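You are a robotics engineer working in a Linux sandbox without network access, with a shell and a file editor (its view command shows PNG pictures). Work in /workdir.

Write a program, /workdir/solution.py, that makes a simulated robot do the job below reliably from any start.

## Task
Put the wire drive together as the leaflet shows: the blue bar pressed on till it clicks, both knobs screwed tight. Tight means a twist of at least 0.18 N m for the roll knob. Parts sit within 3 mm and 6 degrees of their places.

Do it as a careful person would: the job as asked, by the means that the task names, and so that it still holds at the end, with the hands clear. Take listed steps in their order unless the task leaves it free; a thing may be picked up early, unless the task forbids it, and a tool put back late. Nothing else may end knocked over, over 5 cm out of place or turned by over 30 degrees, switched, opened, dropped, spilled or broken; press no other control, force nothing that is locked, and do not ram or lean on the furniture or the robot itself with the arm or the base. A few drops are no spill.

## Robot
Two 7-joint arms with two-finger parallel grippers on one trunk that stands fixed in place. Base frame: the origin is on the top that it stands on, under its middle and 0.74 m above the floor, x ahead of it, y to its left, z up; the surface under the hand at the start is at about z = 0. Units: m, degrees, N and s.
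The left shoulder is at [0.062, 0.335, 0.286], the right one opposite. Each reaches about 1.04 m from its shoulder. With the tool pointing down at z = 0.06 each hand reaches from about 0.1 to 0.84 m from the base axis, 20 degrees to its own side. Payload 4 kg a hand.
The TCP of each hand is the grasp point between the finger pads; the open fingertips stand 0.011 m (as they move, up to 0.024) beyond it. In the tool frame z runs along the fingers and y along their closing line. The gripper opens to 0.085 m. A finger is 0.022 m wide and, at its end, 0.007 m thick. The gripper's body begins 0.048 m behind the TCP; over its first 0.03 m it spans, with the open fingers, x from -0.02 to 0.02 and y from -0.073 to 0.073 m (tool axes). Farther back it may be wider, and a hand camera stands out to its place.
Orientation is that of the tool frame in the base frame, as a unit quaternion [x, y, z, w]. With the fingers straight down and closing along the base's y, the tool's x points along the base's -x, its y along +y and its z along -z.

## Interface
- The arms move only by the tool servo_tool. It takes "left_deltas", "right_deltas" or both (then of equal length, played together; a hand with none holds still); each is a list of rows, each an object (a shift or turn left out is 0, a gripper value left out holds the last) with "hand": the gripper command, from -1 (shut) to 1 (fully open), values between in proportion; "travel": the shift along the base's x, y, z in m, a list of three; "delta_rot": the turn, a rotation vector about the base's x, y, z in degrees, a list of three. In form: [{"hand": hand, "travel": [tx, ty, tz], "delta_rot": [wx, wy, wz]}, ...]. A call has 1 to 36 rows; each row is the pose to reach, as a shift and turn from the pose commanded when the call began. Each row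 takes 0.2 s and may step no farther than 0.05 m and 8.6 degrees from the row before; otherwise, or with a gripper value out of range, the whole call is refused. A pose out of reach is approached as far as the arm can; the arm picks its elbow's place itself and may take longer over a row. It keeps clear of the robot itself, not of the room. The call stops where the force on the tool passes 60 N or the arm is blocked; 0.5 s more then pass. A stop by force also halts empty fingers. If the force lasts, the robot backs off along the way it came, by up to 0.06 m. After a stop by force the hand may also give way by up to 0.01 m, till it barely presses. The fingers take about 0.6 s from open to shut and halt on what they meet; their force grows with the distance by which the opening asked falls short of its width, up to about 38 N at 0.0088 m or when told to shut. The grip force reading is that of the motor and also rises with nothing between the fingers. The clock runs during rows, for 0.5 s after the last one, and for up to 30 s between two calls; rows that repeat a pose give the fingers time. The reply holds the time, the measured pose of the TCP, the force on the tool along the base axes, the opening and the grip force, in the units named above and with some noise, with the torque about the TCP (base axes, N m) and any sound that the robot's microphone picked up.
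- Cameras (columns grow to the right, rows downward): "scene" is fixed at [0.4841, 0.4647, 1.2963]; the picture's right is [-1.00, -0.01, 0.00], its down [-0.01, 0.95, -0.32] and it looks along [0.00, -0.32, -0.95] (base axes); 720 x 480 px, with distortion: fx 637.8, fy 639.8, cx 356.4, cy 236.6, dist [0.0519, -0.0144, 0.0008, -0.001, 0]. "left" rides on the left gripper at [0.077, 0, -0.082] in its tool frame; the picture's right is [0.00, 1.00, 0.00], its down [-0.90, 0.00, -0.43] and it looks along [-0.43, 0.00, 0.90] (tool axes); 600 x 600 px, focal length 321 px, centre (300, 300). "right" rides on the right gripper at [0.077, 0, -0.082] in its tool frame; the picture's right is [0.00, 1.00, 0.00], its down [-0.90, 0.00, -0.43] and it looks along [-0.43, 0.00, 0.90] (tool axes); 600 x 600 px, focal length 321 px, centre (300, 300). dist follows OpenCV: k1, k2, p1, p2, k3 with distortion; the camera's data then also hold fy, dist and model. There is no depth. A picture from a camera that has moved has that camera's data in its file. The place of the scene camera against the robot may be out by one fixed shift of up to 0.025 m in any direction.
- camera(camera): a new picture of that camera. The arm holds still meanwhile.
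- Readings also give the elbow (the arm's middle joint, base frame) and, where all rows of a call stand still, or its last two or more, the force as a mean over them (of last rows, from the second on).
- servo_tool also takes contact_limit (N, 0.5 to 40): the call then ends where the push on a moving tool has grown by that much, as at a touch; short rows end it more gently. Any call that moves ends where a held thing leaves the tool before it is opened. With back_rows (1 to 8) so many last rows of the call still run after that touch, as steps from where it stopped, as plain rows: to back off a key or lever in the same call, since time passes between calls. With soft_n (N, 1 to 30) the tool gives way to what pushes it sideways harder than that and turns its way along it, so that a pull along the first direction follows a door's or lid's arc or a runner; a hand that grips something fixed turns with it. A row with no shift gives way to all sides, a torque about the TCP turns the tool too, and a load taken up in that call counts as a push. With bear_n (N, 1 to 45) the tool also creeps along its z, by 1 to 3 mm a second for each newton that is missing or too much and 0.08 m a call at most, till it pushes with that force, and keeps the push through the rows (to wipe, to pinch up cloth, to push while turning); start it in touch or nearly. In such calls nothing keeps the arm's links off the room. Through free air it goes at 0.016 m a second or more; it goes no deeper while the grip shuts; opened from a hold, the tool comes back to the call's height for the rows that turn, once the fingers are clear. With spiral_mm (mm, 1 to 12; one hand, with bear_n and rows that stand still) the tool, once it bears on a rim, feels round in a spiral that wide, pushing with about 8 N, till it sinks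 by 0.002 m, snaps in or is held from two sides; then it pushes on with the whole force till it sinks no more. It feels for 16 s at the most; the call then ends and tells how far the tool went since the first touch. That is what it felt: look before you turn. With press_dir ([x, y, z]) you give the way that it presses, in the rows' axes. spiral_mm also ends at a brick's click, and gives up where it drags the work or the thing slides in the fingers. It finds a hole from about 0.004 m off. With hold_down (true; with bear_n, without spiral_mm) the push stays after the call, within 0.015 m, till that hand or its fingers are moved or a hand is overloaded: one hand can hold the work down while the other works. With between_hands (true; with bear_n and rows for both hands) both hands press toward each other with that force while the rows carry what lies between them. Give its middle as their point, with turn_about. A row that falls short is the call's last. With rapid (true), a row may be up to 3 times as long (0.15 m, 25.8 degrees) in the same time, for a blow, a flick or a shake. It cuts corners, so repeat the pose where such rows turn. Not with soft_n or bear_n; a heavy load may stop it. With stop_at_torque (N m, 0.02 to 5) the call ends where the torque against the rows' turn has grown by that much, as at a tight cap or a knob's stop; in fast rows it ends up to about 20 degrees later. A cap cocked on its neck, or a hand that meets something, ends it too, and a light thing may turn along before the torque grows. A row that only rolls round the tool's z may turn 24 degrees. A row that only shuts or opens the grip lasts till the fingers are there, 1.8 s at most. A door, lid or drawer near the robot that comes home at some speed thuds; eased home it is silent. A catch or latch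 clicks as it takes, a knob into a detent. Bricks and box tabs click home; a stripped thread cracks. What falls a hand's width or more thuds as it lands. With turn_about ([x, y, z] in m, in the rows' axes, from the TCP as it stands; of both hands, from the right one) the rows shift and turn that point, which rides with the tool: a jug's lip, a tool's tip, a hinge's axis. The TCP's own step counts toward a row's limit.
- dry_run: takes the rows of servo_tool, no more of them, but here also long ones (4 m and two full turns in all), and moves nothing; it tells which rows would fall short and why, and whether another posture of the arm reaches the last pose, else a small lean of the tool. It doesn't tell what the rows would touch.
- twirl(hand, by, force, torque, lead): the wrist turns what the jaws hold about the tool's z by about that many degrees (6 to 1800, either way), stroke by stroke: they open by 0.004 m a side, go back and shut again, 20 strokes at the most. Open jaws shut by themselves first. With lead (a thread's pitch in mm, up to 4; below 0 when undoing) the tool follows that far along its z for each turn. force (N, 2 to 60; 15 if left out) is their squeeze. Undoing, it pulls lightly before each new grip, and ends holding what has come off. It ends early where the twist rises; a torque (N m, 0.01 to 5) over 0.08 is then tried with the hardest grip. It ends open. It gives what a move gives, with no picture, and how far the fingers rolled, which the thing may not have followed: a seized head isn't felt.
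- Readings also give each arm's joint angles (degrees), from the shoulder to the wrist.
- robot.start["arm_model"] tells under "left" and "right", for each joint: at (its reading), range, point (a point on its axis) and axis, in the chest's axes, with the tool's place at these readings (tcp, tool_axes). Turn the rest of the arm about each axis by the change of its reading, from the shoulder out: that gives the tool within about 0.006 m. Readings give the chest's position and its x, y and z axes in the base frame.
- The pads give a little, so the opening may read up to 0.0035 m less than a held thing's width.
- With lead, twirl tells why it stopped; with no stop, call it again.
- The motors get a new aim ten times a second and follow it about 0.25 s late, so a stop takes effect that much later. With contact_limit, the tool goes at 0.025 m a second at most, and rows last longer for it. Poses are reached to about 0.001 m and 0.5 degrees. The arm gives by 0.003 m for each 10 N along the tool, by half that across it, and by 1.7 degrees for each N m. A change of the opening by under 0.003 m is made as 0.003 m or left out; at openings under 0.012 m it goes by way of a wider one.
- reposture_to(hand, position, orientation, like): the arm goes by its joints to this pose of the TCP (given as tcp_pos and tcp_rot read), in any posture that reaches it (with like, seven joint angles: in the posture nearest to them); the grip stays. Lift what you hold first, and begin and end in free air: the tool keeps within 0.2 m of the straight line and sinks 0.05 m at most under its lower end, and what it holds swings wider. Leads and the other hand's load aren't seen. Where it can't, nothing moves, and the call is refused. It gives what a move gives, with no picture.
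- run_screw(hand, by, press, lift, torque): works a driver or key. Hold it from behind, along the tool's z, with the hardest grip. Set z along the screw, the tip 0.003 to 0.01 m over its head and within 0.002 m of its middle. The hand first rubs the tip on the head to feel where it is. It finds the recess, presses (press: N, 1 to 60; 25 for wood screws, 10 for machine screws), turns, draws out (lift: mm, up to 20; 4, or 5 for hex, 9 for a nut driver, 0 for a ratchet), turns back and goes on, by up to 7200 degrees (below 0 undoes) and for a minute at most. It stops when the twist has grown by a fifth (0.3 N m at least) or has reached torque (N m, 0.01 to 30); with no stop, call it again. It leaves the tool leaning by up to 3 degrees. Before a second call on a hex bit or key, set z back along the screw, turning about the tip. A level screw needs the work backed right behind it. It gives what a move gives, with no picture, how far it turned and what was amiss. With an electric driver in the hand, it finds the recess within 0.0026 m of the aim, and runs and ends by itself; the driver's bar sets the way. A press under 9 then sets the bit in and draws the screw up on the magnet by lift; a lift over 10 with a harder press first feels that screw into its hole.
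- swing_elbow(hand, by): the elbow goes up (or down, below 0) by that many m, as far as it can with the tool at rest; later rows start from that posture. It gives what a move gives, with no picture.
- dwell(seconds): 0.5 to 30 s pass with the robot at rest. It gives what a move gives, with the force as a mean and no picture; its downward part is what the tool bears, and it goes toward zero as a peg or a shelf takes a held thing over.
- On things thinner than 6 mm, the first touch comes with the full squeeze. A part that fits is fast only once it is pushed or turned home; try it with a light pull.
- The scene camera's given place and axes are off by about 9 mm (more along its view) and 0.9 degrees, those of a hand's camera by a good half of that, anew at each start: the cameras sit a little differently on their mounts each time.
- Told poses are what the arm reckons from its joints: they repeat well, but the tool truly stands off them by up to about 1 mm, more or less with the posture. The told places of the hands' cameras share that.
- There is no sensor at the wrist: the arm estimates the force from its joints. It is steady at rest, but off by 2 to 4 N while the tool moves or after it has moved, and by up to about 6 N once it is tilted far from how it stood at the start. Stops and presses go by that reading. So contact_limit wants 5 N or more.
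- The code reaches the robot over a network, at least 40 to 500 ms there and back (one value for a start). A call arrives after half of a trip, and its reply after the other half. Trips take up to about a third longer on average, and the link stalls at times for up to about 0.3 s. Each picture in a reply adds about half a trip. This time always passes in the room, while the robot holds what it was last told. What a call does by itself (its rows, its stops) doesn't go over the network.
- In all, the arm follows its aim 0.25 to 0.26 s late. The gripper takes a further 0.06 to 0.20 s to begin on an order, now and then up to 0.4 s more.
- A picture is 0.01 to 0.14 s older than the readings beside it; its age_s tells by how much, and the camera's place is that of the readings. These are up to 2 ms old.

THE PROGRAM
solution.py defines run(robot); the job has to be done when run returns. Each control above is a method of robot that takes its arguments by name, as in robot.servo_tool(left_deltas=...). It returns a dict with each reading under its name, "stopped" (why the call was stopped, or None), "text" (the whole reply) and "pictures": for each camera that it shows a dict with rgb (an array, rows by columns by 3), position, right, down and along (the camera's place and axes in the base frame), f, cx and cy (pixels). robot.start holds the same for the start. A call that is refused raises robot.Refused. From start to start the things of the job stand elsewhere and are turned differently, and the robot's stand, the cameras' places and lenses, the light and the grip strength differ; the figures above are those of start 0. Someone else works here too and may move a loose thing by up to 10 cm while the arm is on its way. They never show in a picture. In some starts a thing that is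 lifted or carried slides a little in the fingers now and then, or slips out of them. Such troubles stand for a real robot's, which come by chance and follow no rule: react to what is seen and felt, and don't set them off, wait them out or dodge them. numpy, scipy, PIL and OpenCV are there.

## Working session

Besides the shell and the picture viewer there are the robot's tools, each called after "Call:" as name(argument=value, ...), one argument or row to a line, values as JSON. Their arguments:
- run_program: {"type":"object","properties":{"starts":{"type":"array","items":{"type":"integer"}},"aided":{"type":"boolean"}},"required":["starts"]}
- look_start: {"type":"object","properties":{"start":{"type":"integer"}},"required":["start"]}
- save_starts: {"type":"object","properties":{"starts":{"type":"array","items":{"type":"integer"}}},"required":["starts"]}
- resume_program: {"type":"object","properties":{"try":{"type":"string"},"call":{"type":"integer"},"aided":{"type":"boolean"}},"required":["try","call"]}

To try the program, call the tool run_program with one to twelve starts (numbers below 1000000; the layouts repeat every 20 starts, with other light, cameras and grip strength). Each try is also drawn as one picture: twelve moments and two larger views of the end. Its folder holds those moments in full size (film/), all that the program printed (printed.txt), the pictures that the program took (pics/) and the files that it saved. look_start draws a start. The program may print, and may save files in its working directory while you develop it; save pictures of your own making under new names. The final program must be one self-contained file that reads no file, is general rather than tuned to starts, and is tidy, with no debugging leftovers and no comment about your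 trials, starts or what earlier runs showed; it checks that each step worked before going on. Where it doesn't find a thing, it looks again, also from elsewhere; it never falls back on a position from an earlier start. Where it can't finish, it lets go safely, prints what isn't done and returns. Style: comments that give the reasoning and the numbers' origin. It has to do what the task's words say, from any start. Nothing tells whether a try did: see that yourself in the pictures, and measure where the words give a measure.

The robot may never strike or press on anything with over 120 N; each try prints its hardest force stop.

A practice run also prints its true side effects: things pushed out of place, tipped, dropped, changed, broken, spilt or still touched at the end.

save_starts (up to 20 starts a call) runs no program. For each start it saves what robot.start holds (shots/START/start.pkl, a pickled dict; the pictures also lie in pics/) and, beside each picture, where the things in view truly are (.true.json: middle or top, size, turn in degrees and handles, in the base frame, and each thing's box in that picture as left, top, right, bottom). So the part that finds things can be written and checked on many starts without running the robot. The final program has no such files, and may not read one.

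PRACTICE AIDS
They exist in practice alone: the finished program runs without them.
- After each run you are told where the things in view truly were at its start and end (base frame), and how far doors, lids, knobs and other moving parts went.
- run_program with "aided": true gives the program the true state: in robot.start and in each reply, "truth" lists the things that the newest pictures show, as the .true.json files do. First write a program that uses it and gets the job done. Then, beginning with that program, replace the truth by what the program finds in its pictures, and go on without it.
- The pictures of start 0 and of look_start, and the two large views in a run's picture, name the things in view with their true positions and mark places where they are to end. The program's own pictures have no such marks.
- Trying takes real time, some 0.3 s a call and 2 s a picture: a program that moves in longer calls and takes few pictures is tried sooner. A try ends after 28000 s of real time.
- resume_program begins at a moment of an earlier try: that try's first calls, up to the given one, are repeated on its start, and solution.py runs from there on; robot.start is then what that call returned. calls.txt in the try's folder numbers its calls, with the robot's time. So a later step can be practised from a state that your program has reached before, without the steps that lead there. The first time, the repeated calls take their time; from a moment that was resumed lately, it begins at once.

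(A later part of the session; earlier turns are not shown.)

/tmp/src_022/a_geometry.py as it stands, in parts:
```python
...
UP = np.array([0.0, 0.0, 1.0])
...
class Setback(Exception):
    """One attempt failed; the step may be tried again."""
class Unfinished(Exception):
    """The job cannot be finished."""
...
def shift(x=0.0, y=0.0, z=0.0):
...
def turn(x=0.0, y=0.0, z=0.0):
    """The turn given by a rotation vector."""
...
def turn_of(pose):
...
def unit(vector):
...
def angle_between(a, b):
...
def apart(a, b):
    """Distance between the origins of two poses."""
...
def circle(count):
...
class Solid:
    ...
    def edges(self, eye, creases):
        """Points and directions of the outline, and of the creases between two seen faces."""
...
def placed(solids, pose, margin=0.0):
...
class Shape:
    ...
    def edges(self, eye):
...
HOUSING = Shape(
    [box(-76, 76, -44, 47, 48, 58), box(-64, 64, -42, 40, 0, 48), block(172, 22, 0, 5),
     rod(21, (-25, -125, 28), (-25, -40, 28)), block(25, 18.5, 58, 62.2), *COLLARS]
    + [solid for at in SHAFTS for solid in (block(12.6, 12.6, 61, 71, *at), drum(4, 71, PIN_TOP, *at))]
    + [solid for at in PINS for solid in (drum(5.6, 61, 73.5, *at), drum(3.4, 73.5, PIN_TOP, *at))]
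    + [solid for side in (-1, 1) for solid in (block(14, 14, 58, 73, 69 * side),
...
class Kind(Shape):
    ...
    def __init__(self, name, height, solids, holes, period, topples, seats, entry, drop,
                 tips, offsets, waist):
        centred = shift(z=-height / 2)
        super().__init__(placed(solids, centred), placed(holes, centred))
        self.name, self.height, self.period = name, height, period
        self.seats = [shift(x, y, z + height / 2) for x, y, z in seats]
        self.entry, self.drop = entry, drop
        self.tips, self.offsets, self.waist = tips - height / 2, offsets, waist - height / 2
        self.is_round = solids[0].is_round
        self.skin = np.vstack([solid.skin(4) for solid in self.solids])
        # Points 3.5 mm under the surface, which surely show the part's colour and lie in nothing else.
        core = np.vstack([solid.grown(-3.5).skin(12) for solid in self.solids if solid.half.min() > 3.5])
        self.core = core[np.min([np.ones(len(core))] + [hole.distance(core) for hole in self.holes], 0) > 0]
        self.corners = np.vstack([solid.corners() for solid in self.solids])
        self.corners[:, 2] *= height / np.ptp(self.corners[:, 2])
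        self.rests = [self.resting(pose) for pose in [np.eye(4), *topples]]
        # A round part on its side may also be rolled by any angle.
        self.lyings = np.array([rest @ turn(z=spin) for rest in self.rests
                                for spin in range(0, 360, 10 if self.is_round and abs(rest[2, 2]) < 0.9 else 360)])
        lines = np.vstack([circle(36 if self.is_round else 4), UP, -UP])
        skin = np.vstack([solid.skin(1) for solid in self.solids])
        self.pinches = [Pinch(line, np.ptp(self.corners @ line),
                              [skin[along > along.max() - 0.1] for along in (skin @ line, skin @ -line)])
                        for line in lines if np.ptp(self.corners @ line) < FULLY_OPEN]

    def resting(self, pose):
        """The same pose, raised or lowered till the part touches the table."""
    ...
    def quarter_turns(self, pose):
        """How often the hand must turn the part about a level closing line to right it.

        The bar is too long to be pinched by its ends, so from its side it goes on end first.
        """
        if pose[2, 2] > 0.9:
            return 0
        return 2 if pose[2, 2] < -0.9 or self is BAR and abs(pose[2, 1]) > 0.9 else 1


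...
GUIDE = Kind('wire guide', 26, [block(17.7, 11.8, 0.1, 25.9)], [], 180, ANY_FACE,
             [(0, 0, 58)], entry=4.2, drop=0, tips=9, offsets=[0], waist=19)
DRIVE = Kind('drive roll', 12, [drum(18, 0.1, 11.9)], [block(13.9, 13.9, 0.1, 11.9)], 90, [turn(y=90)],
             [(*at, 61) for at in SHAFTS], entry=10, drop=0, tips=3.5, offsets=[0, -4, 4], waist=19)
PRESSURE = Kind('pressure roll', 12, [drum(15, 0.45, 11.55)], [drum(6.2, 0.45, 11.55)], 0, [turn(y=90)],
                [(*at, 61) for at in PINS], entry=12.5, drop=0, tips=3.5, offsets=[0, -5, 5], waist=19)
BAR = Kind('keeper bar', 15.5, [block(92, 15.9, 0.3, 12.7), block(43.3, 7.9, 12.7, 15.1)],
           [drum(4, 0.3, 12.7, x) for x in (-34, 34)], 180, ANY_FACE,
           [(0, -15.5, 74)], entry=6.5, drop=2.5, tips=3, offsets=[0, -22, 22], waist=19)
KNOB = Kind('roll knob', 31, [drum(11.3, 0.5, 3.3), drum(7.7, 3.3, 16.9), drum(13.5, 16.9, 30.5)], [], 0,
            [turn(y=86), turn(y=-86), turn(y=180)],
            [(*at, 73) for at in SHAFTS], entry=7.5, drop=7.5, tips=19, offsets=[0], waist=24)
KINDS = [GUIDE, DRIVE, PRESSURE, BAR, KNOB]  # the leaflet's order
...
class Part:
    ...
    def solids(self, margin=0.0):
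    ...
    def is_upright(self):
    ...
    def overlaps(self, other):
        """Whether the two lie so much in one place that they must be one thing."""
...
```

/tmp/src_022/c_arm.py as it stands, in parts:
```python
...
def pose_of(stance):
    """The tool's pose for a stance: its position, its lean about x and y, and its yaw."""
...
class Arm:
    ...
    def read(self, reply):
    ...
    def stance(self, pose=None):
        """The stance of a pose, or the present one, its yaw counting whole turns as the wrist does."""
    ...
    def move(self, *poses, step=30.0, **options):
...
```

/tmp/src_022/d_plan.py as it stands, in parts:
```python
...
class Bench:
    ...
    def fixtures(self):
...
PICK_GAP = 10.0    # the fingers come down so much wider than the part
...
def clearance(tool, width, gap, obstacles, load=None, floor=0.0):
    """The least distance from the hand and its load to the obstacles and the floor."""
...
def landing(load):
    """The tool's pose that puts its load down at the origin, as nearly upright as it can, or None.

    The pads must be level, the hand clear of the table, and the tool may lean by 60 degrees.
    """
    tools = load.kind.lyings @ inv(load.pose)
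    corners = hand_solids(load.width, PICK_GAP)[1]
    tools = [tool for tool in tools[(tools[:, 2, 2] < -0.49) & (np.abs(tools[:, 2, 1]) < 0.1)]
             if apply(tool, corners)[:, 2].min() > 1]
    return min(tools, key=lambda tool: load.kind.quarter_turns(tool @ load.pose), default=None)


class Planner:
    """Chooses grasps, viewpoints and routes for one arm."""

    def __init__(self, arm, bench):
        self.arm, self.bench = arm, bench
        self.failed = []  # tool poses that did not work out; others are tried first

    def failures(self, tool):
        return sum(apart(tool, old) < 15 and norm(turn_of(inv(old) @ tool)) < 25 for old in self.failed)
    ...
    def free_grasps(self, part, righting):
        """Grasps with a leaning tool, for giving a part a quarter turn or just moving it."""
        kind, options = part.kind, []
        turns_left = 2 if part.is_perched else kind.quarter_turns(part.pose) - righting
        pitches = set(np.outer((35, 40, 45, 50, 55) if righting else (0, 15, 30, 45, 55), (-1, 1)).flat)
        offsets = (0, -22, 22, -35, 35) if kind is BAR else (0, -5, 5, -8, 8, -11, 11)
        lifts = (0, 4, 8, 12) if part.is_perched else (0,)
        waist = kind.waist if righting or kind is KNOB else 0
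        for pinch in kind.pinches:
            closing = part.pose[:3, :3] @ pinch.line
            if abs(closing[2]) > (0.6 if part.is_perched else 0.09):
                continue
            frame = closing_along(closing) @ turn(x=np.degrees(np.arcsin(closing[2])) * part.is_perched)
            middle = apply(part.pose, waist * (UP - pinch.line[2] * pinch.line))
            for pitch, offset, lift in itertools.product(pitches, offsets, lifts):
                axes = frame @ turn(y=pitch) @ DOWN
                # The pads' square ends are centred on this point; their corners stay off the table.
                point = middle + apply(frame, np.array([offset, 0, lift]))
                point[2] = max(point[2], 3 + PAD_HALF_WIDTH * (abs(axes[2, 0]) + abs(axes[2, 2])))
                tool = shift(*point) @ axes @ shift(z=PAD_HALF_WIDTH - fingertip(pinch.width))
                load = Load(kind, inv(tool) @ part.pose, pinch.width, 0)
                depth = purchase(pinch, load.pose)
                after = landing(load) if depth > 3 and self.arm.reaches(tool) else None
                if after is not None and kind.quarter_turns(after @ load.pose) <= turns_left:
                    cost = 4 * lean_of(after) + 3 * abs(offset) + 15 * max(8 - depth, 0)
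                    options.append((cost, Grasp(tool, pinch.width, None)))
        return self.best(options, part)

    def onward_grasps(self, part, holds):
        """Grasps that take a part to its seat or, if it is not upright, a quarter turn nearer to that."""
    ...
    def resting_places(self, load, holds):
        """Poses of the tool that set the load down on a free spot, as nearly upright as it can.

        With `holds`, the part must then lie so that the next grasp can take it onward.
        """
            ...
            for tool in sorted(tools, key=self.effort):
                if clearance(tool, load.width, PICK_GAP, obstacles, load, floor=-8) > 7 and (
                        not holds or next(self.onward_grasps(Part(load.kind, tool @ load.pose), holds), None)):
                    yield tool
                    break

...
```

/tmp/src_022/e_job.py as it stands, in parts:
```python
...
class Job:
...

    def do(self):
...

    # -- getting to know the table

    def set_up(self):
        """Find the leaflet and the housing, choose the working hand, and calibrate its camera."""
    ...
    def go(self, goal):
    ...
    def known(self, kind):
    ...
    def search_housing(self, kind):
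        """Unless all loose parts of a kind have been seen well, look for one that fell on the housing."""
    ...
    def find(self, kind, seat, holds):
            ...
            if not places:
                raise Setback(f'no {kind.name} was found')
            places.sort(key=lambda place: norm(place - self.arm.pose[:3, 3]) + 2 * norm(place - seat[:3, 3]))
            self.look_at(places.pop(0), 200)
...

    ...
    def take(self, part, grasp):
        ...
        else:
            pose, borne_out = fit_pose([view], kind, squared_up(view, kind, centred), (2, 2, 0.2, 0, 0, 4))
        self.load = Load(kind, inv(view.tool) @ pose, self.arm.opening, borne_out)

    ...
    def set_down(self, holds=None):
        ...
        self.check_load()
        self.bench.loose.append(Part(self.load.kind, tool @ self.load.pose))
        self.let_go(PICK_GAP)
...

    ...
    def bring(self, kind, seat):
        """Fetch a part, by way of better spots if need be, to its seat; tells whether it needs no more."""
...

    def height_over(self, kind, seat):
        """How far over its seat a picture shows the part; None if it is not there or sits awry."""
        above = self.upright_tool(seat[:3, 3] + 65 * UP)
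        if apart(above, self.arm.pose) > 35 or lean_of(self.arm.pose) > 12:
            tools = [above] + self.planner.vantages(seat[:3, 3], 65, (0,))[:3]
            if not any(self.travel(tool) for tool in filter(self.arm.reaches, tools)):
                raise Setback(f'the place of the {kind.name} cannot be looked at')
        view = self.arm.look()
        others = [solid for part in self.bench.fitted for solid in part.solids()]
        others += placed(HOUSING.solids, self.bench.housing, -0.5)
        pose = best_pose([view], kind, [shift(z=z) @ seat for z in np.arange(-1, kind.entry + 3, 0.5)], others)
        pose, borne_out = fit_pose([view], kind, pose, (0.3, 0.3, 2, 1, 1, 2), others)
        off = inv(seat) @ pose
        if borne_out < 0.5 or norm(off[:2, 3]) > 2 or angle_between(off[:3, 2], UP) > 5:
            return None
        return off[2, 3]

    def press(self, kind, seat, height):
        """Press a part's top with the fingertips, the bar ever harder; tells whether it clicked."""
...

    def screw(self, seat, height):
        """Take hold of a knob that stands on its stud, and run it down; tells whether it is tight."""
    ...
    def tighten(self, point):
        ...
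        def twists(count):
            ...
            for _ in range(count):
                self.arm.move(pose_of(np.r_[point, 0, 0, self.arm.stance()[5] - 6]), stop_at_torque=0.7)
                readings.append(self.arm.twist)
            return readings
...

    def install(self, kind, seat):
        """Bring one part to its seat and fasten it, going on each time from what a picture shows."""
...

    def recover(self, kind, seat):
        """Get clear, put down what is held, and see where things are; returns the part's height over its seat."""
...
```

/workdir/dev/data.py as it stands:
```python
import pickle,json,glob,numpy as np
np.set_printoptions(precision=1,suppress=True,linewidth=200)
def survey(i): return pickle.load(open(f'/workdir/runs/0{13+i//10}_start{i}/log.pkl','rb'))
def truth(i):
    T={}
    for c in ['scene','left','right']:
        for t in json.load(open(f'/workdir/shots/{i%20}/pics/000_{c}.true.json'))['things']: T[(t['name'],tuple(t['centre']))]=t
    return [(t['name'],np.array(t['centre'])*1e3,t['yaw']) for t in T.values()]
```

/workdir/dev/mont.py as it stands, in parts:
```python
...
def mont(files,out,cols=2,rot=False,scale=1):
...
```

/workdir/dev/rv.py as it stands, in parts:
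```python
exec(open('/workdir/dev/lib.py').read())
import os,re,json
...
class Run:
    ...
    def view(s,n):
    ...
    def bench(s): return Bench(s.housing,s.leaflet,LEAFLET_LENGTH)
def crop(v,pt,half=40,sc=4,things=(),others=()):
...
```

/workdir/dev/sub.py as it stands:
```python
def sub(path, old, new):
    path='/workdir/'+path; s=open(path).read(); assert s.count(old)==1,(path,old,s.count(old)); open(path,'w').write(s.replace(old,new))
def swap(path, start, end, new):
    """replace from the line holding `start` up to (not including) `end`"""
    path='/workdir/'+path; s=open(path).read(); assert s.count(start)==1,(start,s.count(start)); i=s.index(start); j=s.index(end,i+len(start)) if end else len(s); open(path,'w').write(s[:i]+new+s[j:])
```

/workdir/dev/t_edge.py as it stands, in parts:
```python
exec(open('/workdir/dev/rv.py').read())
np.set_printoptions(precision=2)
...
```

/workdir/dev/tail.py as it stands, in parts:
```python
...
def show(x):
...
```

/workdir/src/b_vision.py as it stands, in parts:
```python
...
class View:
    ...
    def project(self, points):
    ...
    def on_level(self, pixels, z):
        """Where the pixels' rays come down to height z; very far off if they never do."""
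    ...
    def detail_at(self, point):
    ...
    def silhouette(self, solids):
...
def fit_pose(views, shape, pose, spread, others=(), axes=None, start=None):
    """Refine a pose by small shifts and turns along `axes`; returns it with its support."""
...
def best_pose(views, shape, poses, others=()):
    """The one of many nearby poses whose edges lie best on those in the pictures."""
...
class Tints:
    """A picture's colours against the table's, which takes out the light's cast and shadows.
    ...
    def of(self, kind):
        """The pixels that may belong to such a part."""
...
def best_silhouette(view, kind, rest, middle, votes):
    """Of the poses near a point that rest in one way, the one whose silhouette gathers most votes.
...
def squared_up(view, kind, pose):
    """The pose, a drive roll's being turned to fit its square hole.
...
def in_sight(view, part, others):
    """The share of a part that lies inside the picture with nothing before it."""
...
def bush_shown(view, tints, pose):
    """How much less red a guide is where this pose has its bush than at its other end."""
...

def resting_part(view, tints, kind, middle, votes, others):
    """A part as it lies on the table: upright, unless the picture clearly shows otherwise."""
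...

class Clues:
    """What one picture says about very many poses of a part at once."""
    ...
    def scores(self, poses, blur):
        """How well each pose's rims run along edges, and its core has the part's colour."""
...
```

View /workdir/pics/t.png

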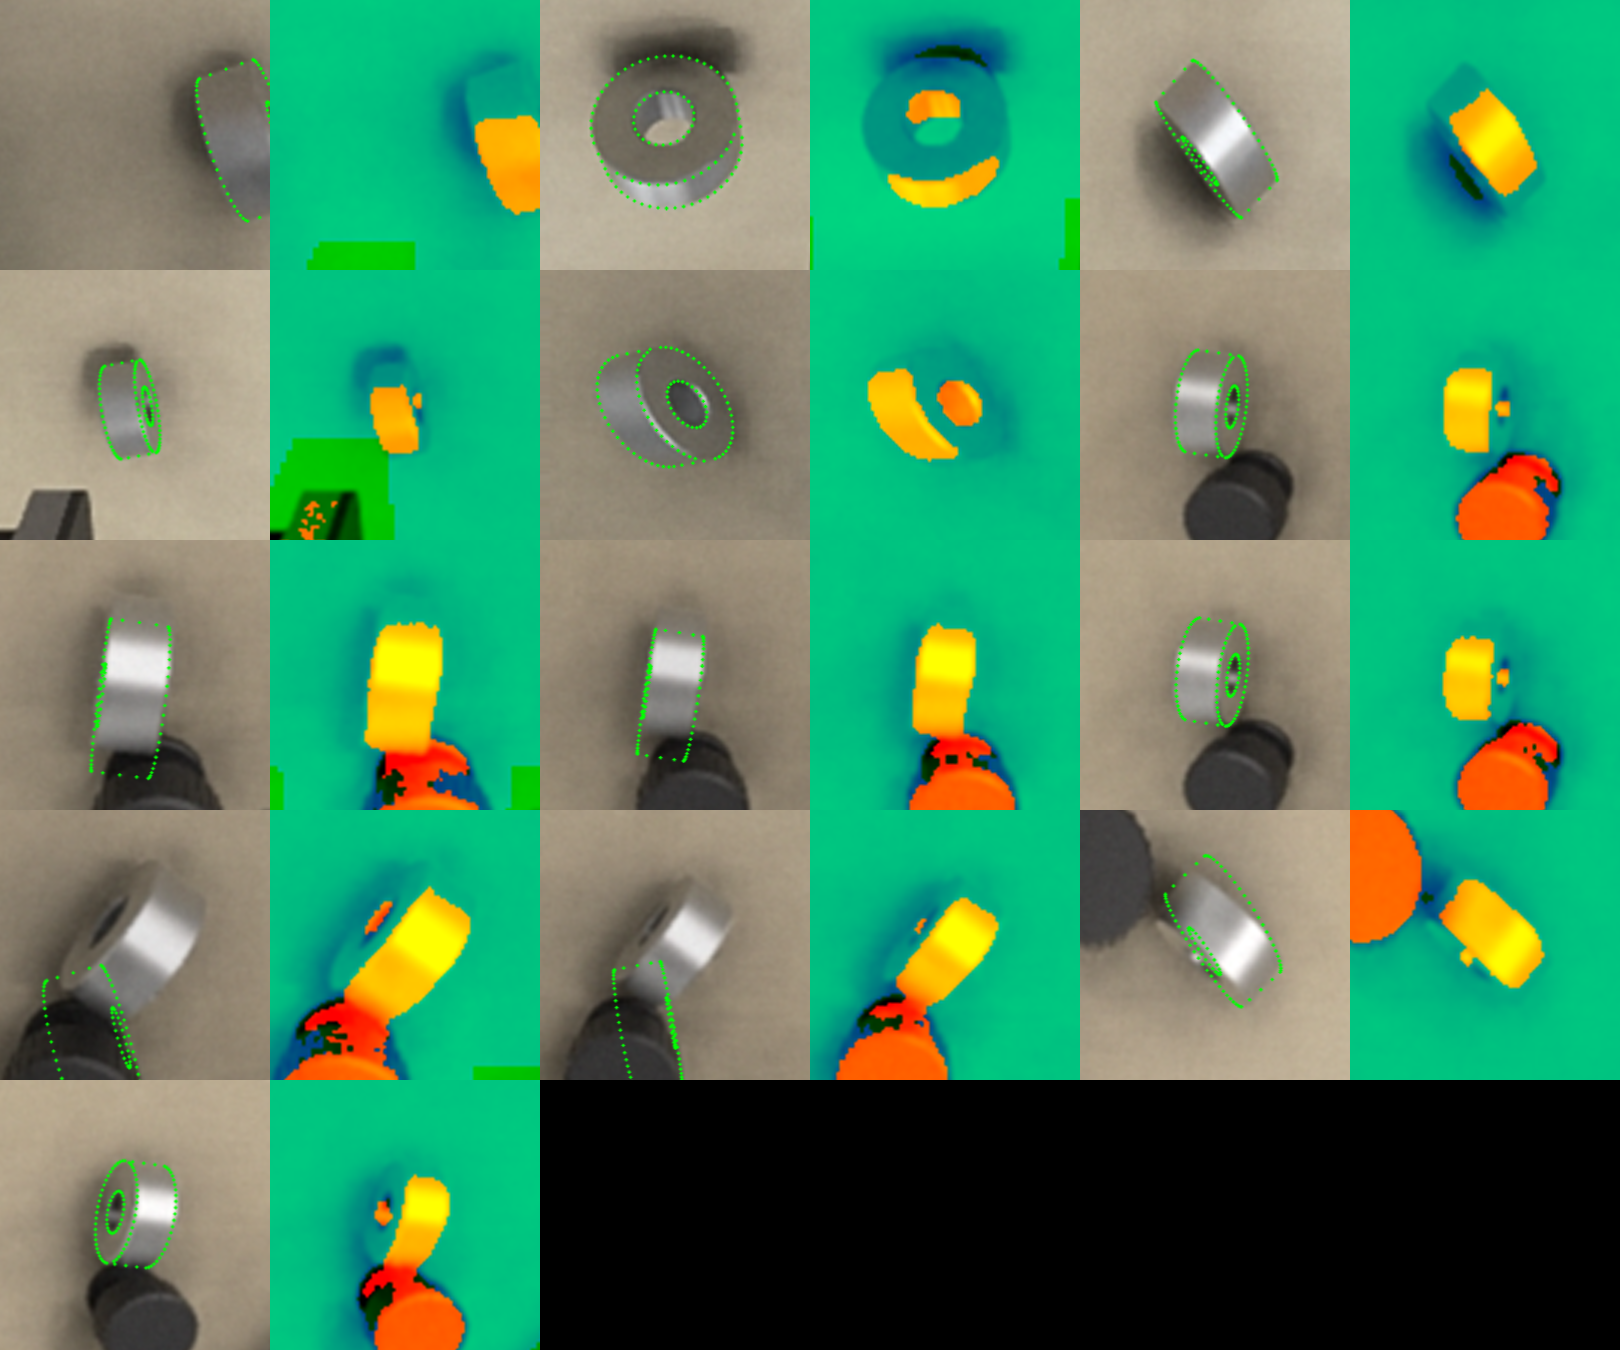

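```bash
cd /workdir && python3 - <<'E'
exec(open('dev/sub.py').read())
B='src/b_vision.py'
swap(B,'def resting_part(','class Clues:','''def rim_outline(view, tints, kind, middle):
    """The pose near a point in which a roll that stands on its rim runs best along edges."""
    start = view.on_level(view.project(middle[None]), kind.rests[1][2, 3])[0]
    steps, turns = range(-16, 17, 2), np.array([turn(z=yaw) @ kind.rests[1] for yaw in range(0, 180, 6)])
    poses = np.vstack([shift(start[0] + x, start[1] + y) @ turns for x in steps for y in steps])
    return poses[Clues(view, tints, kind).scores(poses, 2.0).argmax()]


def resting_part(view, tints, kind, blob, middle, others):
    """A part as it lies on the table: upright, unless the picture clearly shows otherwise."""
    def consider(pose, merit, least_support, least_cover):
        pose = best_pose([view], kind, [shift(x, y) @ pose for x in range(-4, 5) for y in range(-4, 5)], others)
        pose, borne_out = fit_pose([view], kind, squared_up(view, kind, pose), (2, 2, 0, 0, 0, 6), others)
        part = Part(kind, pose)
        shown, body = in_sight(view, part, others), (view.silhouette(part.solids()) > 0) & tints.free
        part.trust = borne_out * min(detail, 1.5) * shown ** 2
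        if (borne_out > least_support and shown > (0.4 if part.is_upright() else 0.7)
                and (body & blob).sum() > least_cover * body.sum()):
            bush = bush_shown(view, tints, pose) if kind is GUIDE else 0
            fits.append((borne_out + merit + 0.1 * part.is_upright() + 0.5 * bush, part))

    detail, fits = view.detail_at(middle), [(-np.inf, None)]
    # A black flank mirrors the table and looks like a deep shadow, so such pixels have no vote.
    votes = blob - (tints.table & ~blob) * np.clip(2 * tints.light + 1.6, 0, 1)
    options = [best_silhouette(view, kind, rest, middle, votes)
               for rest in (kind.rests if detail > 0.6 else kind.rests[:1])]
    most = max(gain for gain, _ in options)
    for gain, pose in options:
        if gain > 0.8 * most:
            consider(pose, gain / most, 0.55, 0.4)
    # A steel roll on its rim mirrors the table in both faces; only its edges show all of it.
    if kind is PRESSURE and detail > 0.6 and max(fit[0] for fit in fits) < 1.9:
        consider(rim_outline(view, tints, kind, middle), 1, 0.75, 0.1)
    return max(fits, key=lambda fit: fit[0])[1]


def part_in_blob(view, tints, kind, blob, others):
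    """The part that a blob belongs to, if it has table round it; or None."""
    if blob.sum() < 25:
        return None
    middle = view.on_level(np.argwhere(blob).mean(0)[None, ::-1], kind.height / 2)[0]
    detail = view.detail_at(middle)
    footprint = np.prod(np.ptp(kind.corners, axis=0)[:2]) * detail ** 2
    is_grazing = unit(view.eye - middle)[2] < 0.35
    if detail < 0.4 or is_grazing or not 0.15 * footprint < blob.sum() < 6 * footprint:
        return None
    part = resting_part(view, tints, kind, blob, middle, others)
    if part is None:
        return None
    ring = (view.silhouette(part.solids(9)) > view.silhouette(part.solids(3))) & tints.free
    around = ring & tints.table & ~blob
    if around.sum() <= 0.6 * ring.sum():
        return None
    darker = np.median(tints.light[blob & (view.silhouette(part.solids()) > 0)]) - np.median(tints.light[around])
    if kind is KNOB and darker > -0.3 or kind is PRESSURE and darker < -0.55:
        return None
    return part


def spot_parts(view, tints, fixtures):
    """The loose parts that a picture shows on the table; of two readings of one, the better."""
    readings = []
    for kind in (GUIDE, BAR, DRIVE, KNOB, PRESSURE):  # the least telling colour last
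        sure = [solid for part in readings if part.trust > 0.7 for solid in part.solids(1.5)]
        mask = tints.of(kind) & tints.free & (view.silhouette(sure) == 0)
        mask = cv2.morphologyEx(mask.astype(np.uint8), cv2.MORPH_OPEN, np.ones((2, 2)))
        for contour in cv2.findContours(mask, cv2.RETR_EXTERNAL, cv2.CHAIN_APPROX_NONE)[0]:
            blob = cv2.drawContours(np.zeros_like(mask), [contour], 0, 1, cv2.FILLED) > 0
            for _ in range(2):  # two of a kind may touch
                part = part_in_blob(view, tints, kind, blob, fixtures + sure)
                if part is None:
                    break
                blob &= view.silhouette(part.solids(1.5)) == 0
                readings.append(part)
    parts = []
    for part in sorted(readings, key=lambda part: -part.trust):
        if not any(part.overlaps(other) for other in parts):
            parts.append(part)
    return parts


''')
E
cat > dev/t_reg.py <<'E'
# t_reg.py SRC out.pkl : spot parts in a sample of all pictures
import sys
src=sys.argv[1]
code=open('/workdir/dev/rv.py').read().replace("open('/workdir/dev/lib.py').read()","open('/workdir/dev/lib.py').read().replace('/workdir/src/',src+'/')")
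exec(code); cv2.setNumThreads(1)
out={}; t0=time.time()
for d in sorted(glob.glob('/workdir/runs/02[012]_*')+glob.glob('/workdir/runs/018_*')):
    r=Run(d); fix=r.bench().fixtures(); seen=[]
    ns=sorted({int(l[:4]) for l in r.trace if 'update->' in l})
    for n in ns:
        if n not in r.files or n>520: continue
        v=r.view(n)
        if any(apart(v.tool,t)<3 and norm(turn_of(inv(t)@v.tool))<3 for t in seen): continue
        seen.append(v.tool)
        out[os.path.basename(d),n]=[(p.kind.name,p.pose,p.trust) for p in spot_parts(v,Tints(v,fix),fix)]
pickle.dump(out,open(sys.argv[2],'wb')); print(len(out),time.time()-t0)
E
export OMP_NUM_THREADS=1 OPENBLAS_NUM_THREADS=1; python3 dev/t_reg.py /tmp/src_022 /tmp/old.pkl & python3 dev/t_reg.py /workdir/src /tmp/new.pkl; wait
```

```text
511 521.1691739559174
511 572.6077039241791
```

```bash
cd /workdir && cat > dev/t_cmp.py <<'E'
exec(open('/workdir/dev/rv.py').read())
A,B=[pickle.load(open(f,'rb')) for f in sys.argv[1:3]]; K={k.name:k for k in KINDS}; T=[]; R={}; same=0
def eq(a,b): return a[0]==b[0] and apart(a[1],b[1])<3 and abs(abs(a[1][2,2])-abs(b[1][2,2]))<.3
for key in A:
    lost=[a for a in A[key] if not any(eq(a,b) for b in B[key])]; new=[b for b in B[key] if not any(eq(a,b) for a in A[key])]; same+=len(A[key])-len(lost)
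    for col,L in (((0,0,255),lost),((0,255,0),new)):
        for name,pose,trust in L:
            r=R.setdefault(key[0],None) or Run(key[0]); R[key[0]]=r; v=r.view(key[1])
            im=crop(v,pose[:3,3],36,2,[(K[name],pose,col)]); cv2.putText(im,f'{key[0][1:3]}_{key[0][9:]} {key[1]} {name[:4]} {trust:.1f}',(1,10),0,.36,(0,255,255)); T.append(im)
print(same,len(T)); mont(T[:120],'pics/t.png',11)
E
python3 dev/t_cmp.py /tmp/old.pkl /tmp/new.pkl
```

```text
951 22
```

View /workdir/pics/t.png

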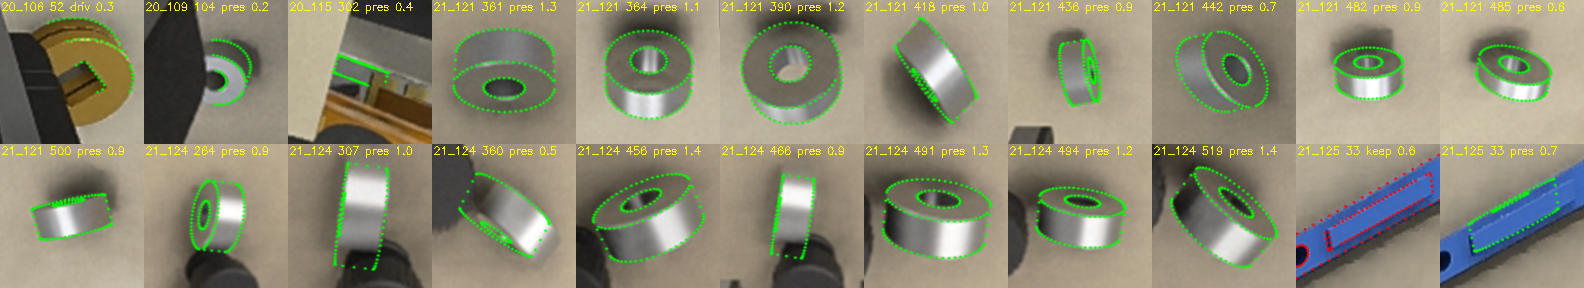

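```bash
cd /workdir && python3 - <<'E'
exec(open('dev/sub.py').read())
B='src/b_vision.py'
sub(B,"    def consider(pose, merit, least_support, least_cover):","    def consider(pose, merit, by_edges=False):")
sub(B,'''        if (borne_out > least_support and shown > (0.4 if part.is_upright() else 0.7)
                and (body & blob).sum() > least_cover * body.sum()):
''','''        least_support, least_overlap = (0.75, 0.7 * blob.sum()) if by_edges else (0.55, 0.4 * body.sum())
        if (borne_out > least_support and (body & blob).sum() > least_overlap
                and shown > (0.4 if part.is_upright() else 0.7)):
''')
sub(B,"consider(pose, gain / most, 0.55, 0.4)","consider(pose, gain / most)")
sub(B,"consider(rim_outline(view, tints, kind, middle), 1, 0.75, 0.1)","consider(rim_outline(view, tints, kind, middle), 1, by_edges=True)")
E
python3 dev/t_k.py 021_start124:304,332,335,338,384 021_start125:33 020_start115:302 | grep -v "knob \["
```

```text
021_start124 304
    drive roll [-250.9  388.2    6. ] -> [-249.8  389.3    6. ] [ 0.  0. 41.] 0.19 shown 0.54
    drive roll [ -39.6 -321.5    6. ] -> [ -41.1 -321.6    6. ] [ 0. -0.  1.] 0.2 shown 0.42
    drive roll [ -35.  -309.2   18. ] -> [ -36.3 -309.5   18. ] [-46.  81.  46.] 0.23 shown 0.42
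    pressure roll [-244.9  379.3    6. ] -> [-243.3  380.5    6. ] [ 0.  0. -0.] 0.39 shown 0.71
    pressure roll [ 78.8 103.7  15. ] -> [ 77.5 103.6  15. ] [-50.  80.  50.] 0.58 shown 1.0
    pressure roll [ 76.  101.6  15. ] -> [ 75.5 101.7  15. ] [-63.  73.  63.] 0.83 shown 1.0
[('roll knob', array([44.1, 96.5, 15.5])), ('pressure roll', array([ 75.5, 101.7,  15. ]))]
021_start124 332
    drive roll [-254.7  387.3    6. ] -> [-253.6  389.4    6. ] [-0. -0. 43.] 0.24 shown 0.54
    drive roll [ -41.2 -320.     6. ] -> [ -42.5 -320.1    6. ] [ 0. -0.  1.] 0.2 shown 0.5
    drive roll [ -34.4 -309.8   18. ] -> [ -35.5 -310.    18. ] [-39.  84.  39.] 0.21 shown 0.46
    pressure roll [-245.   380.2    6. ] -> [-244.8  378.8    6. ] [ 0.  0. -0.] 0.26 shown 0.71
    pressure roll [ 68.3 106.4  15. ] -> [ 66.3 107.3  15. ] [-48.  80.  48.] 0.48 shown 1.0
    pressure roll [ 76.2 101.4  15. ] -> [ 76.1 101.4  15. ] [-63.  73.  63.] 0.85 shown 1.0
[('roll knob', array([44.4, 96.3, 15.5])), ('pressure roll', array([ 76.1, 101.4,  15. ]))]
021_start124 335
    pressure roll [ 75.  100.5  15. ] -> [ 75.7 100.6  15. ] [-70.  69.  70.] 0.45 shown 1.0
    pressure roll [55.5 97.8 15. ] -> [53.6 97.7 15. ] [-93.  50.  93.] 0.52 shown 1.0
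[('roll knob', array([43.8, 97.2, 15.5]))]
021_start124 338
    pressure roll [ -22.7 -333.3    6. ] -> [ -23.3 -333.     6. ] [-0. -0. -0.] 0.22 shown 0.54
    pressure roll [ -29.2 -284.9    6. ] -> [ -28.6 -284.9    6. ] [-0.  0. -0.] 0.15 shown 0.5
    pressure roll [ -18.7 -276.4   15. ] -> [ -18.1 -277.4   15. ] [ 5. 90. -5.] 0.26 shown 0.79
    pressure roll [ -10.6 -246.4   15. ] -> [ -10.9 -246.5   15. ] [-120.   15.  120.] 0.25 shown 0.69
    pressure roll [68.7 99.2 15. ] -> [67.5 99.6 15. ] [-67.  71.  67.] 0.51 shown 1.0
    pressure roll [54.2 97.5 15. ] -> [54.6 97.2 15. ] [-96.  47.  96.] 0.5 shown 1.0
[('roll knob', array([43.9, 97.2, 15.5]))]
021_start124 384
    pressure roll [65.7 96.  15. ] -> [66.4 95.9 15. ] [-71.  68.  71.] 0.39 shown 1.0
    pressure roll [ 75.5 102.2  15. ] -> [ 75.4 101.7  15. ] [-64.  73.  64.] 0.92 shown 1.0
[('pressure roll', array([ 75.4, 101.7,  15. ])), ('roll knob', array([43.8, 96.6, 15.5]))]
021_start125 33
    wire guide [318.2  62.6  13. ] -> [318.4  62.8  13. ] [  0.  -0. 173.] 1.0 shown 1.0
    wire guide [318.2  62.6  13. ] -> [318.4  62.8  13. ] [ -11. -180.   -0.] 1.0 shown 1.0
    keeper bar [ 289.  -314.8    7.8] -> [ 288.7 -314.4    7.8] [ 0.  0. 88.] 0.97 shown 0.88
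    keeper bar [ 291.  -313.7    8. ] -> [ 291.9 -313.     7.9] [70. 68. 68.] 0.72 shown 0.88
    keeper bar [ 289.  -313.4    8. ] -> [ 289.2 -313.1    8. ] [-70. -68.  68.] 0.64 shown 0.88
    keeper bar [ 289.  -313.5    7.7] -> [ 288.9 -313.     7.7] [-130. -125.   -0.] 0.99 shown 0.88
    drive roll [233.1 147.9   6. ] -> [233.1 147.5   6. ] [ 0.  0. 43.] 1.0 shown 1.0
    drive roll [235.4 143.1  18. ] -> [236.7 142.3  18. ] [-78.  64.  78.] 0.6 shown 1.0
    drive roll [ 404.8 -188.2   18. ] -> [ 404.9 -187.2   18. ] [-30.  86.  30.] 0.65 shown 0.35
    pressure roll [  3.9 333.9   6. ] -> [  4.5 333.8   6. ] [ 0. -0. -0.] 0.41 shown 0.38
    pressure roll [81.3 28.6  6. ] -> [80.9 28.1  6. ] [ 0.  0. -0.] 0.98 shown 1.0
    pressure roll [82.3 27.2 15. ] -> [81.9 26.6 15. ] [-97.  46.  97.] 0.7 shown 1.0
    pressure roll [ 183.8 -100.2    6. ] -> [183.9 -99.7   6. ] [0. 0. 0.] 0.95 shown 1.0
    pressure roll [181.5 -98.8  15. ] -> [ 182.5 -100.    15. ] [-9. 90.  9.] 0.63 shown 1.0
    pressure roll [ 292.8 -282.5   15. ] -> [ 292.5 -284.1   15. ] [ 2. 90. -2.] 0.81 shown 1.0
    pressure roll [ 291.4 -310.9   15. ] -> [ 291.3 -310.5   15. ] [ 1. 90. -1.] 0.91 shown 1.0
[('roll knob', array([395.6, -98.1,  15.5])), ('wire guide', array([318.4,  62.8,  13. ])), ('roll knob', array([ 150.3, -144.1,   15.5])), ('pressure roll', array([183.9, -99.7,   6. ])), ('drive roll', array([233.1, 147.5,   6. ])), ('pressure roll', array([80.9, 28.1,  6. ])), ('keeper bar', array([ 288.7, -314.4,    7.8]))]
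020_start115 302
    drive roll [ 769.4 -656.2    6. ] -> [ 771.2 -654.9    6. ] [-0.  0. -2.] 0.47 shown 1.0
    pressure roll [ 787.7 -466.5    6. ] -> [ 789.5 -466.4    6. ] [0. 0. 0.] 0.53 shown 0.54
    pressure roll [ 793.8 -460.6   15. ] -> [ 794.6 -459.6   15. ] [-117.   19.  117.] 0.58 shown 0.75
    pressure roll [ 797.8 -462.7   15. ] -> [ 798.4 -460.9   15. ] [ 0. 90. -0.] 0.8 shown 0.83
[('roll knob', array([ 737.6, -107.5,   15.5])), ('pressure roll', array([ 798.4, -460.9,   15. ]))]
```

```bash
cd /workdir && python3 - <<'E'
exec(open('dev/sub.py').read())
A,B,C,D,J=['src/'+n for n in 'a_geometry.py b_vision.py c_arm.py d_plan.py e_job.py'.split()]
sub(A,'''        self.is_round = solids[0].is_round
''','''        self.is_round = solids[0].is_round
        self.is_roll = self.is_round and len(solids) == 1  # the same either way up
''')
sub(A,'''        # A round part on its side may also be rolled by any angle.
        self.lyings = np.array([rest @ turn(z=spin) for rest in self.rests
                                for spin in range(0, 360, 10 if self.is_round and abs(rest[2, 2]) < 0.9 else 360)])
''','''        # How it may be let go. A roll falls flat from a slant of 40 degrees; it would stay on its rim from 70.
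        slants = [self.resting(turn(y=tilt)) for tilt in (20, 40, 140, 160, 180) if self.is_roll]
        self.lyings = np.array([rest @ turn(z=spin) for rest in self.rests + slants
                                for spin in range(0, 360, 10 if self.is_round and abs(rest[2, 2]) < 0.99 else 360)])
''')
sub(A,'''        if pose[2, 2] > 0.9:
            return 0
        return 2 if pose[2, 2] < -0.9 or self is BAR and abs(pose[2, 1]) > 0.9 else 1
''','''        if pose[2, 2] > 0.9 or self.is_roll and abs(pose[2, 2]) > 0.7:
            return 0
        return 2 if pose[2, 2] < -0.9 or self is BAR and abs(pose[2, 1]) > 0.9 else 1

    def settled(self, pose):
        """How the part comes to lie when it is let go on the table in this pose."""
        falls_flat = self.is_roll and -0.99 < pose[2, 2] < 0.99 and not self.quarter_turns(pose)
        return shift(*pose[:2, 3]) @ self.rests[0] if falls_flat else pose
''')
sub(A,'''        falls_flat = self.is_roll and -0.99 < pose[2, 2] < 0.99 and not self.quarter_turns(pose)
''','''        falls_flat = self.is_roll and pose[2, 2] < 0.99 and not self.quarter_turns(pose)
''')
sub(D,'''    return min(tools, key=lambda tool: load.kind.quarter_turns(tool @ load.pose), default=None)
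''','''    return min(tools, key=lambda tool: (load.kind.quarter_turns(tool @ load.pose), -abs(tool[2, 2])), default=None)
''')
sub(D,'''        pitches = set(np.outer((35, 40, 45, 50, 55) if righting else (0, 15, 30, 45, 55), (-1, 1)).flat)
''','''        leans = (35, 40, 45, 50, 55) if righting and not kind.is_roll else (0, 15, 30, 45, 55)
        pitches = set(np.outer(leans, (-1, 1)).flat)
''')
sub(D,"lifts = (0, 4, 8, 12) if part.is_perched else (0,)","lifts = range(0, 21, 4) if part.is_perched else (0,)")
sub(D,'''                if clearance(tool, load.width, PICK_GAP, obstacles, load, floor=-8) > 7 and (
                        not holds or next(self.onward_grasps(Part(load.kind, tool @ load.pose), holds), None)):
''','''                if clearance(tool, load.width, PICK_GAP, obstacles, load, floor=-8) > 7 and (
                        not holds or next(self.onward_grasps(released(load, tool), holds), None)):
''')
sub(D,'''class Planner:''','''def released(load, tool):
    return Part(load.kind, load.kind.settled(tool @ load.pose))


class Planner:''')
sub(J,"self.bench.loose.append(Part(self.load.kind, tool @ self.load.pose))","self.bench.loose.append(released(self.load, tool))")
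sub(J,'''            pose, borne_out = fit_pose([view], kind, squared_up(view, kind, centred), (2, 2, 0.2, 0, 0, 4))
''','''            spread = (2, 2, 0.2, 0, 0, 4 if part.is_upright() else 0.5)
            pose, borne_out = fit_pose([view], kind, squared_up(view, kind, centred), spread)
''')
sub(J,'''                self.arm.move(pose_of(np.r_[point, 0, 0, self.arm.stance()[5] - 6]), stop_at_torque=0.7)
''','''                self.arm.move(self.arm.pose @ turn(z=6), stop_at_torque=0.7)
''')
E
grep -n "steps" src/*.py dev/tail.py | cut -c1-170
```

```text
src/b_vision.py:82:        steps = norm(profiles[:, 10:-6] - profiles[:, 6:-10], axis=2)
src/b_vision.py:84:        before, here, after = steps[:, :-2], steps[:, 1:-1], steps[:, 2:]
src/b_vision.py:153:    """For each of many nearby poses, how many of its edge points lie on steps in the picture."""
src/b_vision.py:161:    steps = norm(view.sample(pixels + normals, soft) - view.sample(pixels - normals, soft), axis=2)
src/b_vision.py:162:    return np.tanh(steps / (2 * CLEAR_EDGE)).sum(1)
src/b_vision.py:260:    steps = np.arange(-20, 21, 2.0)
src/b_vision.py:262:                                     for x in steps for y in steps])
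src/b_vision.py:382:    steps, turns = range(-16, 17, 2), np.array([turn(z=yaw) @ kind.rests[1] for yaw in range(0, 180, 6)])
src/b_vision.py:383:    poses = np.vstack([shift(start[0] + x, start[1] + y) @ turns for x in steps for y in steps])
src/e_job.py:14:        self.steps = [(kind, seat) for kind in KINDS for seat in kind.seats]
src/e_job.py:18:        while self.steps:
src/e_job.py:19:            kind, seat = self.steps[0]
src/e_job.py:21:            self.steps.pop(0)
src/e_job.py:119:            return sum(part.trust > 0.6 for part in self.known(kind)) < sum(step is kind for step, _ in self.steps)
src/e_job.py:432:        print(f'Stopped: {reason}. Not done:', ', '.join(kind.name for kind, _ in job.steps))
dev/tail.py:96:        if job.load and step == 30 and len(job.steps) not in _dropped and job.load.kind.name[0] in DEV['drop'] and stances[-1][2] > 100:
dev/tail.py:97:            _dropped.add(len(job.steps)); poses = between(stances, step)
dev/tail.py:111:        if job.load and step == 30 and len(job.steps) <= 8 - _step and stances[-1][2] > 100 and norm(stances[-1][:2] - job.bench.housing[:2, 3]) < 70 and 
dev/tail.py:112:            _n.append(len(job.steps))
dev/tail.py:119:                kind = job.load.kind; job.load = None; job.rise(50); s.grip(85); note('COLLECT', kind.name, len(job.steps))
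dev/tail.py:121:                if len(job.known(kind)) < sum(k is kind for k, _ in job.steps): raise Unfinished('collected')
```

```bash
cd /workdir && python3 - <<'E'
exec(open('dev/sub.py').read())
A,B,C,D,J=['src/'+n for n in 'a_geometry.py b_vision.py c_arm.py d_plan.py e_job.py'.split()]
sub(D,'''    """The tool's pose that puts its load down at the origin, as nearly upright as it can, or None.

    The pads must be level, the hand clear of the table, and the tool may lean by 60 degrees.
    """
''','''    """The tool's pose that puts its load down at the origin, as nearly upright as it can, or None.

    The pads must be level and the hand clear of the table. The tool may lean by 60 degrees,
    but past 46 a roll is rather let go at a slant.
    """
    def flaws(tool):
        part = tool @ load.pose
        return load.kind.quarter_turns(part), tool[2, 2] > -0.69, -abs(part[2, 2])

''')
sub(D,'''    return min(tools, key=lambda tool: (load.kind.quarter_turns(tool @ load.pose), -abs(tool[2, 2])), default=None)
''','''    return min(tools, key=flaws, default=None)
''')
swap(J,'''        self.steps = [(kind, seat) for''','''    # -- getting to know the table''','''        self.vain_searches = 0

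    def do(self):
        self.set_up()
        for kind in KINDS:
            if kind is BAR:
                # The guide stands in a shallow socket, and cannot be got at once the bar is on.
                guide = self.bench.fitted.pop(0)
                self.install(GUIDE, guide.pose, self.height_over(GUIDE, guide.pose))
            for seat in kind.seats:
                self.install(kind, self.bench.housing @ seat)

    def wanted(self, kind):
        """How many parts of a kind are still to be fitted."""
        return len(kind.seats) - sum(part.kind is kind for part in (self.bench.fitted if self.bench else []))

''')
sub(J,"< sum(step is kind for step, _ in self.steps)","< self.wanted(kind)")
sub(J,'''                raise Setback(f'no {kind.name} was found')
''','''                self.vain_searches += 1
                raise (Setback if self.vain_searches < 3 else Unfinished)(f'no {kind.name} was found')
''')
swap(J,'    def height_over(','    def press(','''    def height_over(self, kind, seat):
        """How far over its seat the part stands; None if it is not there or sits awry.

        One picture cannot tell a millimetre of height from the part's play, so three are taken.
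        """
        views = self.circle(seat[:3, 3], [70] * 3)
        if not views:
            raise Setback(f'the place of the {kind.name} cannot be looked at')
        others = [solid for part in self.bench.fitted for solid in part.solids()]
        others += placed(HOUSING.solids, self.bench.housing, -0.5)
        pose = best_pose(views, kind, [shift(z=z) @ seat for z in np.arange(-1, kind.entry + 3, 0.5)], others)
        pose, borne_out = fit_pose(views, kind, pose, (0.7, 0.7, 3, 2, 2, 3), others)
        off = inv(seat) @ pose
        if borne_out < 0.6 or norm(off[:2, 3]) > 2 or angle_between(off[:3, 2], UP) > 5:
            return None
        return off[2, 3]

''')
swap(J,'    def install(','    def recover(','''    def install(self, kind, seat, height=None):
        """Bring one part to its seat and fasten it, going on each time from what pictures show."""
        fast, presses, trouble = kind not in (BAR, KNOB), 0, 'it does not stay in its place'
        for attempt in itertools.count():
            if fast and height is not None and height < 1.5:
                self.bench.fitted.append(Part(kind, seat))
                return
            if attempt == 14:
                raise Unfinished(f'the {kind.name} could not be fitted: {trouble}')
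            try:
                if height is None or presses == 2:  # what two presses do not seat is taken off again
                    if attempt or not self.known(kind):
                        self.search_housing(kind)
                    presses = 0
                    fast = self.bring(kind, seat)
                elif kind is KNOB:
                    fast = self.screw(seat, max(height, 0))
                else:
                    presses += 1
                    fast = self.press(kind, seat, height) or fast
                height = self.height_over(kind, seat)
            except Setback as setback:
                height, trouble = self.recover(kind, seat), setback

''')
sub(J,"""', '.join(kind.name for kind, _ in job.steps))""","""', '.join(kind.name for kind in KINDS if job.wanted(kind)))""")
T='dev/tail.py'
s=open(T).read()
s=s.replace("sum(k is kind for k, _ in job.steps)","job.wanted(kind)").replace("len(job.steps)","sum(map(job.wanted, KINDS))")
open(T,'w').write(s)
E
grep -h -B1 "height_over->" runs/022*/trace.txt | grep fit | awk '{print $NF}' | sort | uniq -c | awk '{printf "%s:%s ", $2,$1}'; cat dev/t_h.py
```

```text
s0.73:1 s0.74:1 s0.75:1 s0.77:2 s0.78:1 s0.82:2 s0.83:2 s0.84:3 s0.85:2 s0.86:1 s0.87:4 s0.88:2 s0.89:4 s0.90:2 s0.91:1 s0.92:3 s0.93:4 s0.94:1 s0.95:3 s0.96:4 s0.97:4 s0.98:4 s0.99:1 s1.00:1 exec(open('/workdir/dev/rv.py').read())
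np.set_printoptions(precision=2)
T=[]; out=sys.argv[1]
for a in sys.argv[2:]:
    d,ci=a.split(':'); r=Run('020_start'+d); c=[l for l in r.trace if 'COLLECT' in l][int(ci)]; n=int(c[:4]); w=c.split('COLLECT ')[1].split()
    kind=next(k for k in KINDS if k.name==' '.join(w[:2])); done=8-int(w[2]); b=r.bench()
    b.fitted=[Part(k,b.housing@s) for k in KINDS for s in k.seats][:done]
    V=[r.view(k) for k in r.files if k>n][:4]; t0=time.time()
    known=placed(HOUSING.solids,b.housing)+[s for p in b.fitted for s in p.solids()]
    p=perched_part(V,kind,b.housing,known,b.fixtures())
    print(a,kind.name,p and (p.pose[:3,3].round(1),p.pose[:3,2],p.trust/4),f'{time.time()-t0:.0f}s',flush=True)
    if p:
        class R: start=r.tape[V[-1].n-2][2]
        arm=Arm(R,r.side); P=Planner(arm,b); b.loose=[p]; t0=time.time(); seat=b.housing@[s for k in KINDS for s in k.seats][done]
        g=P.grasp(p,P.holds(kind,seat)); print('     ',g and (stance_of(g.tool),g.width,g.gap),f'{time.time()-t0:.0f}s',flush=True)
    if p: T+= [crop(v,p.pose[:3,3],50,2,[(kind,p.pose)],known) for v in V[:2]]
mont(T,out,8)
```

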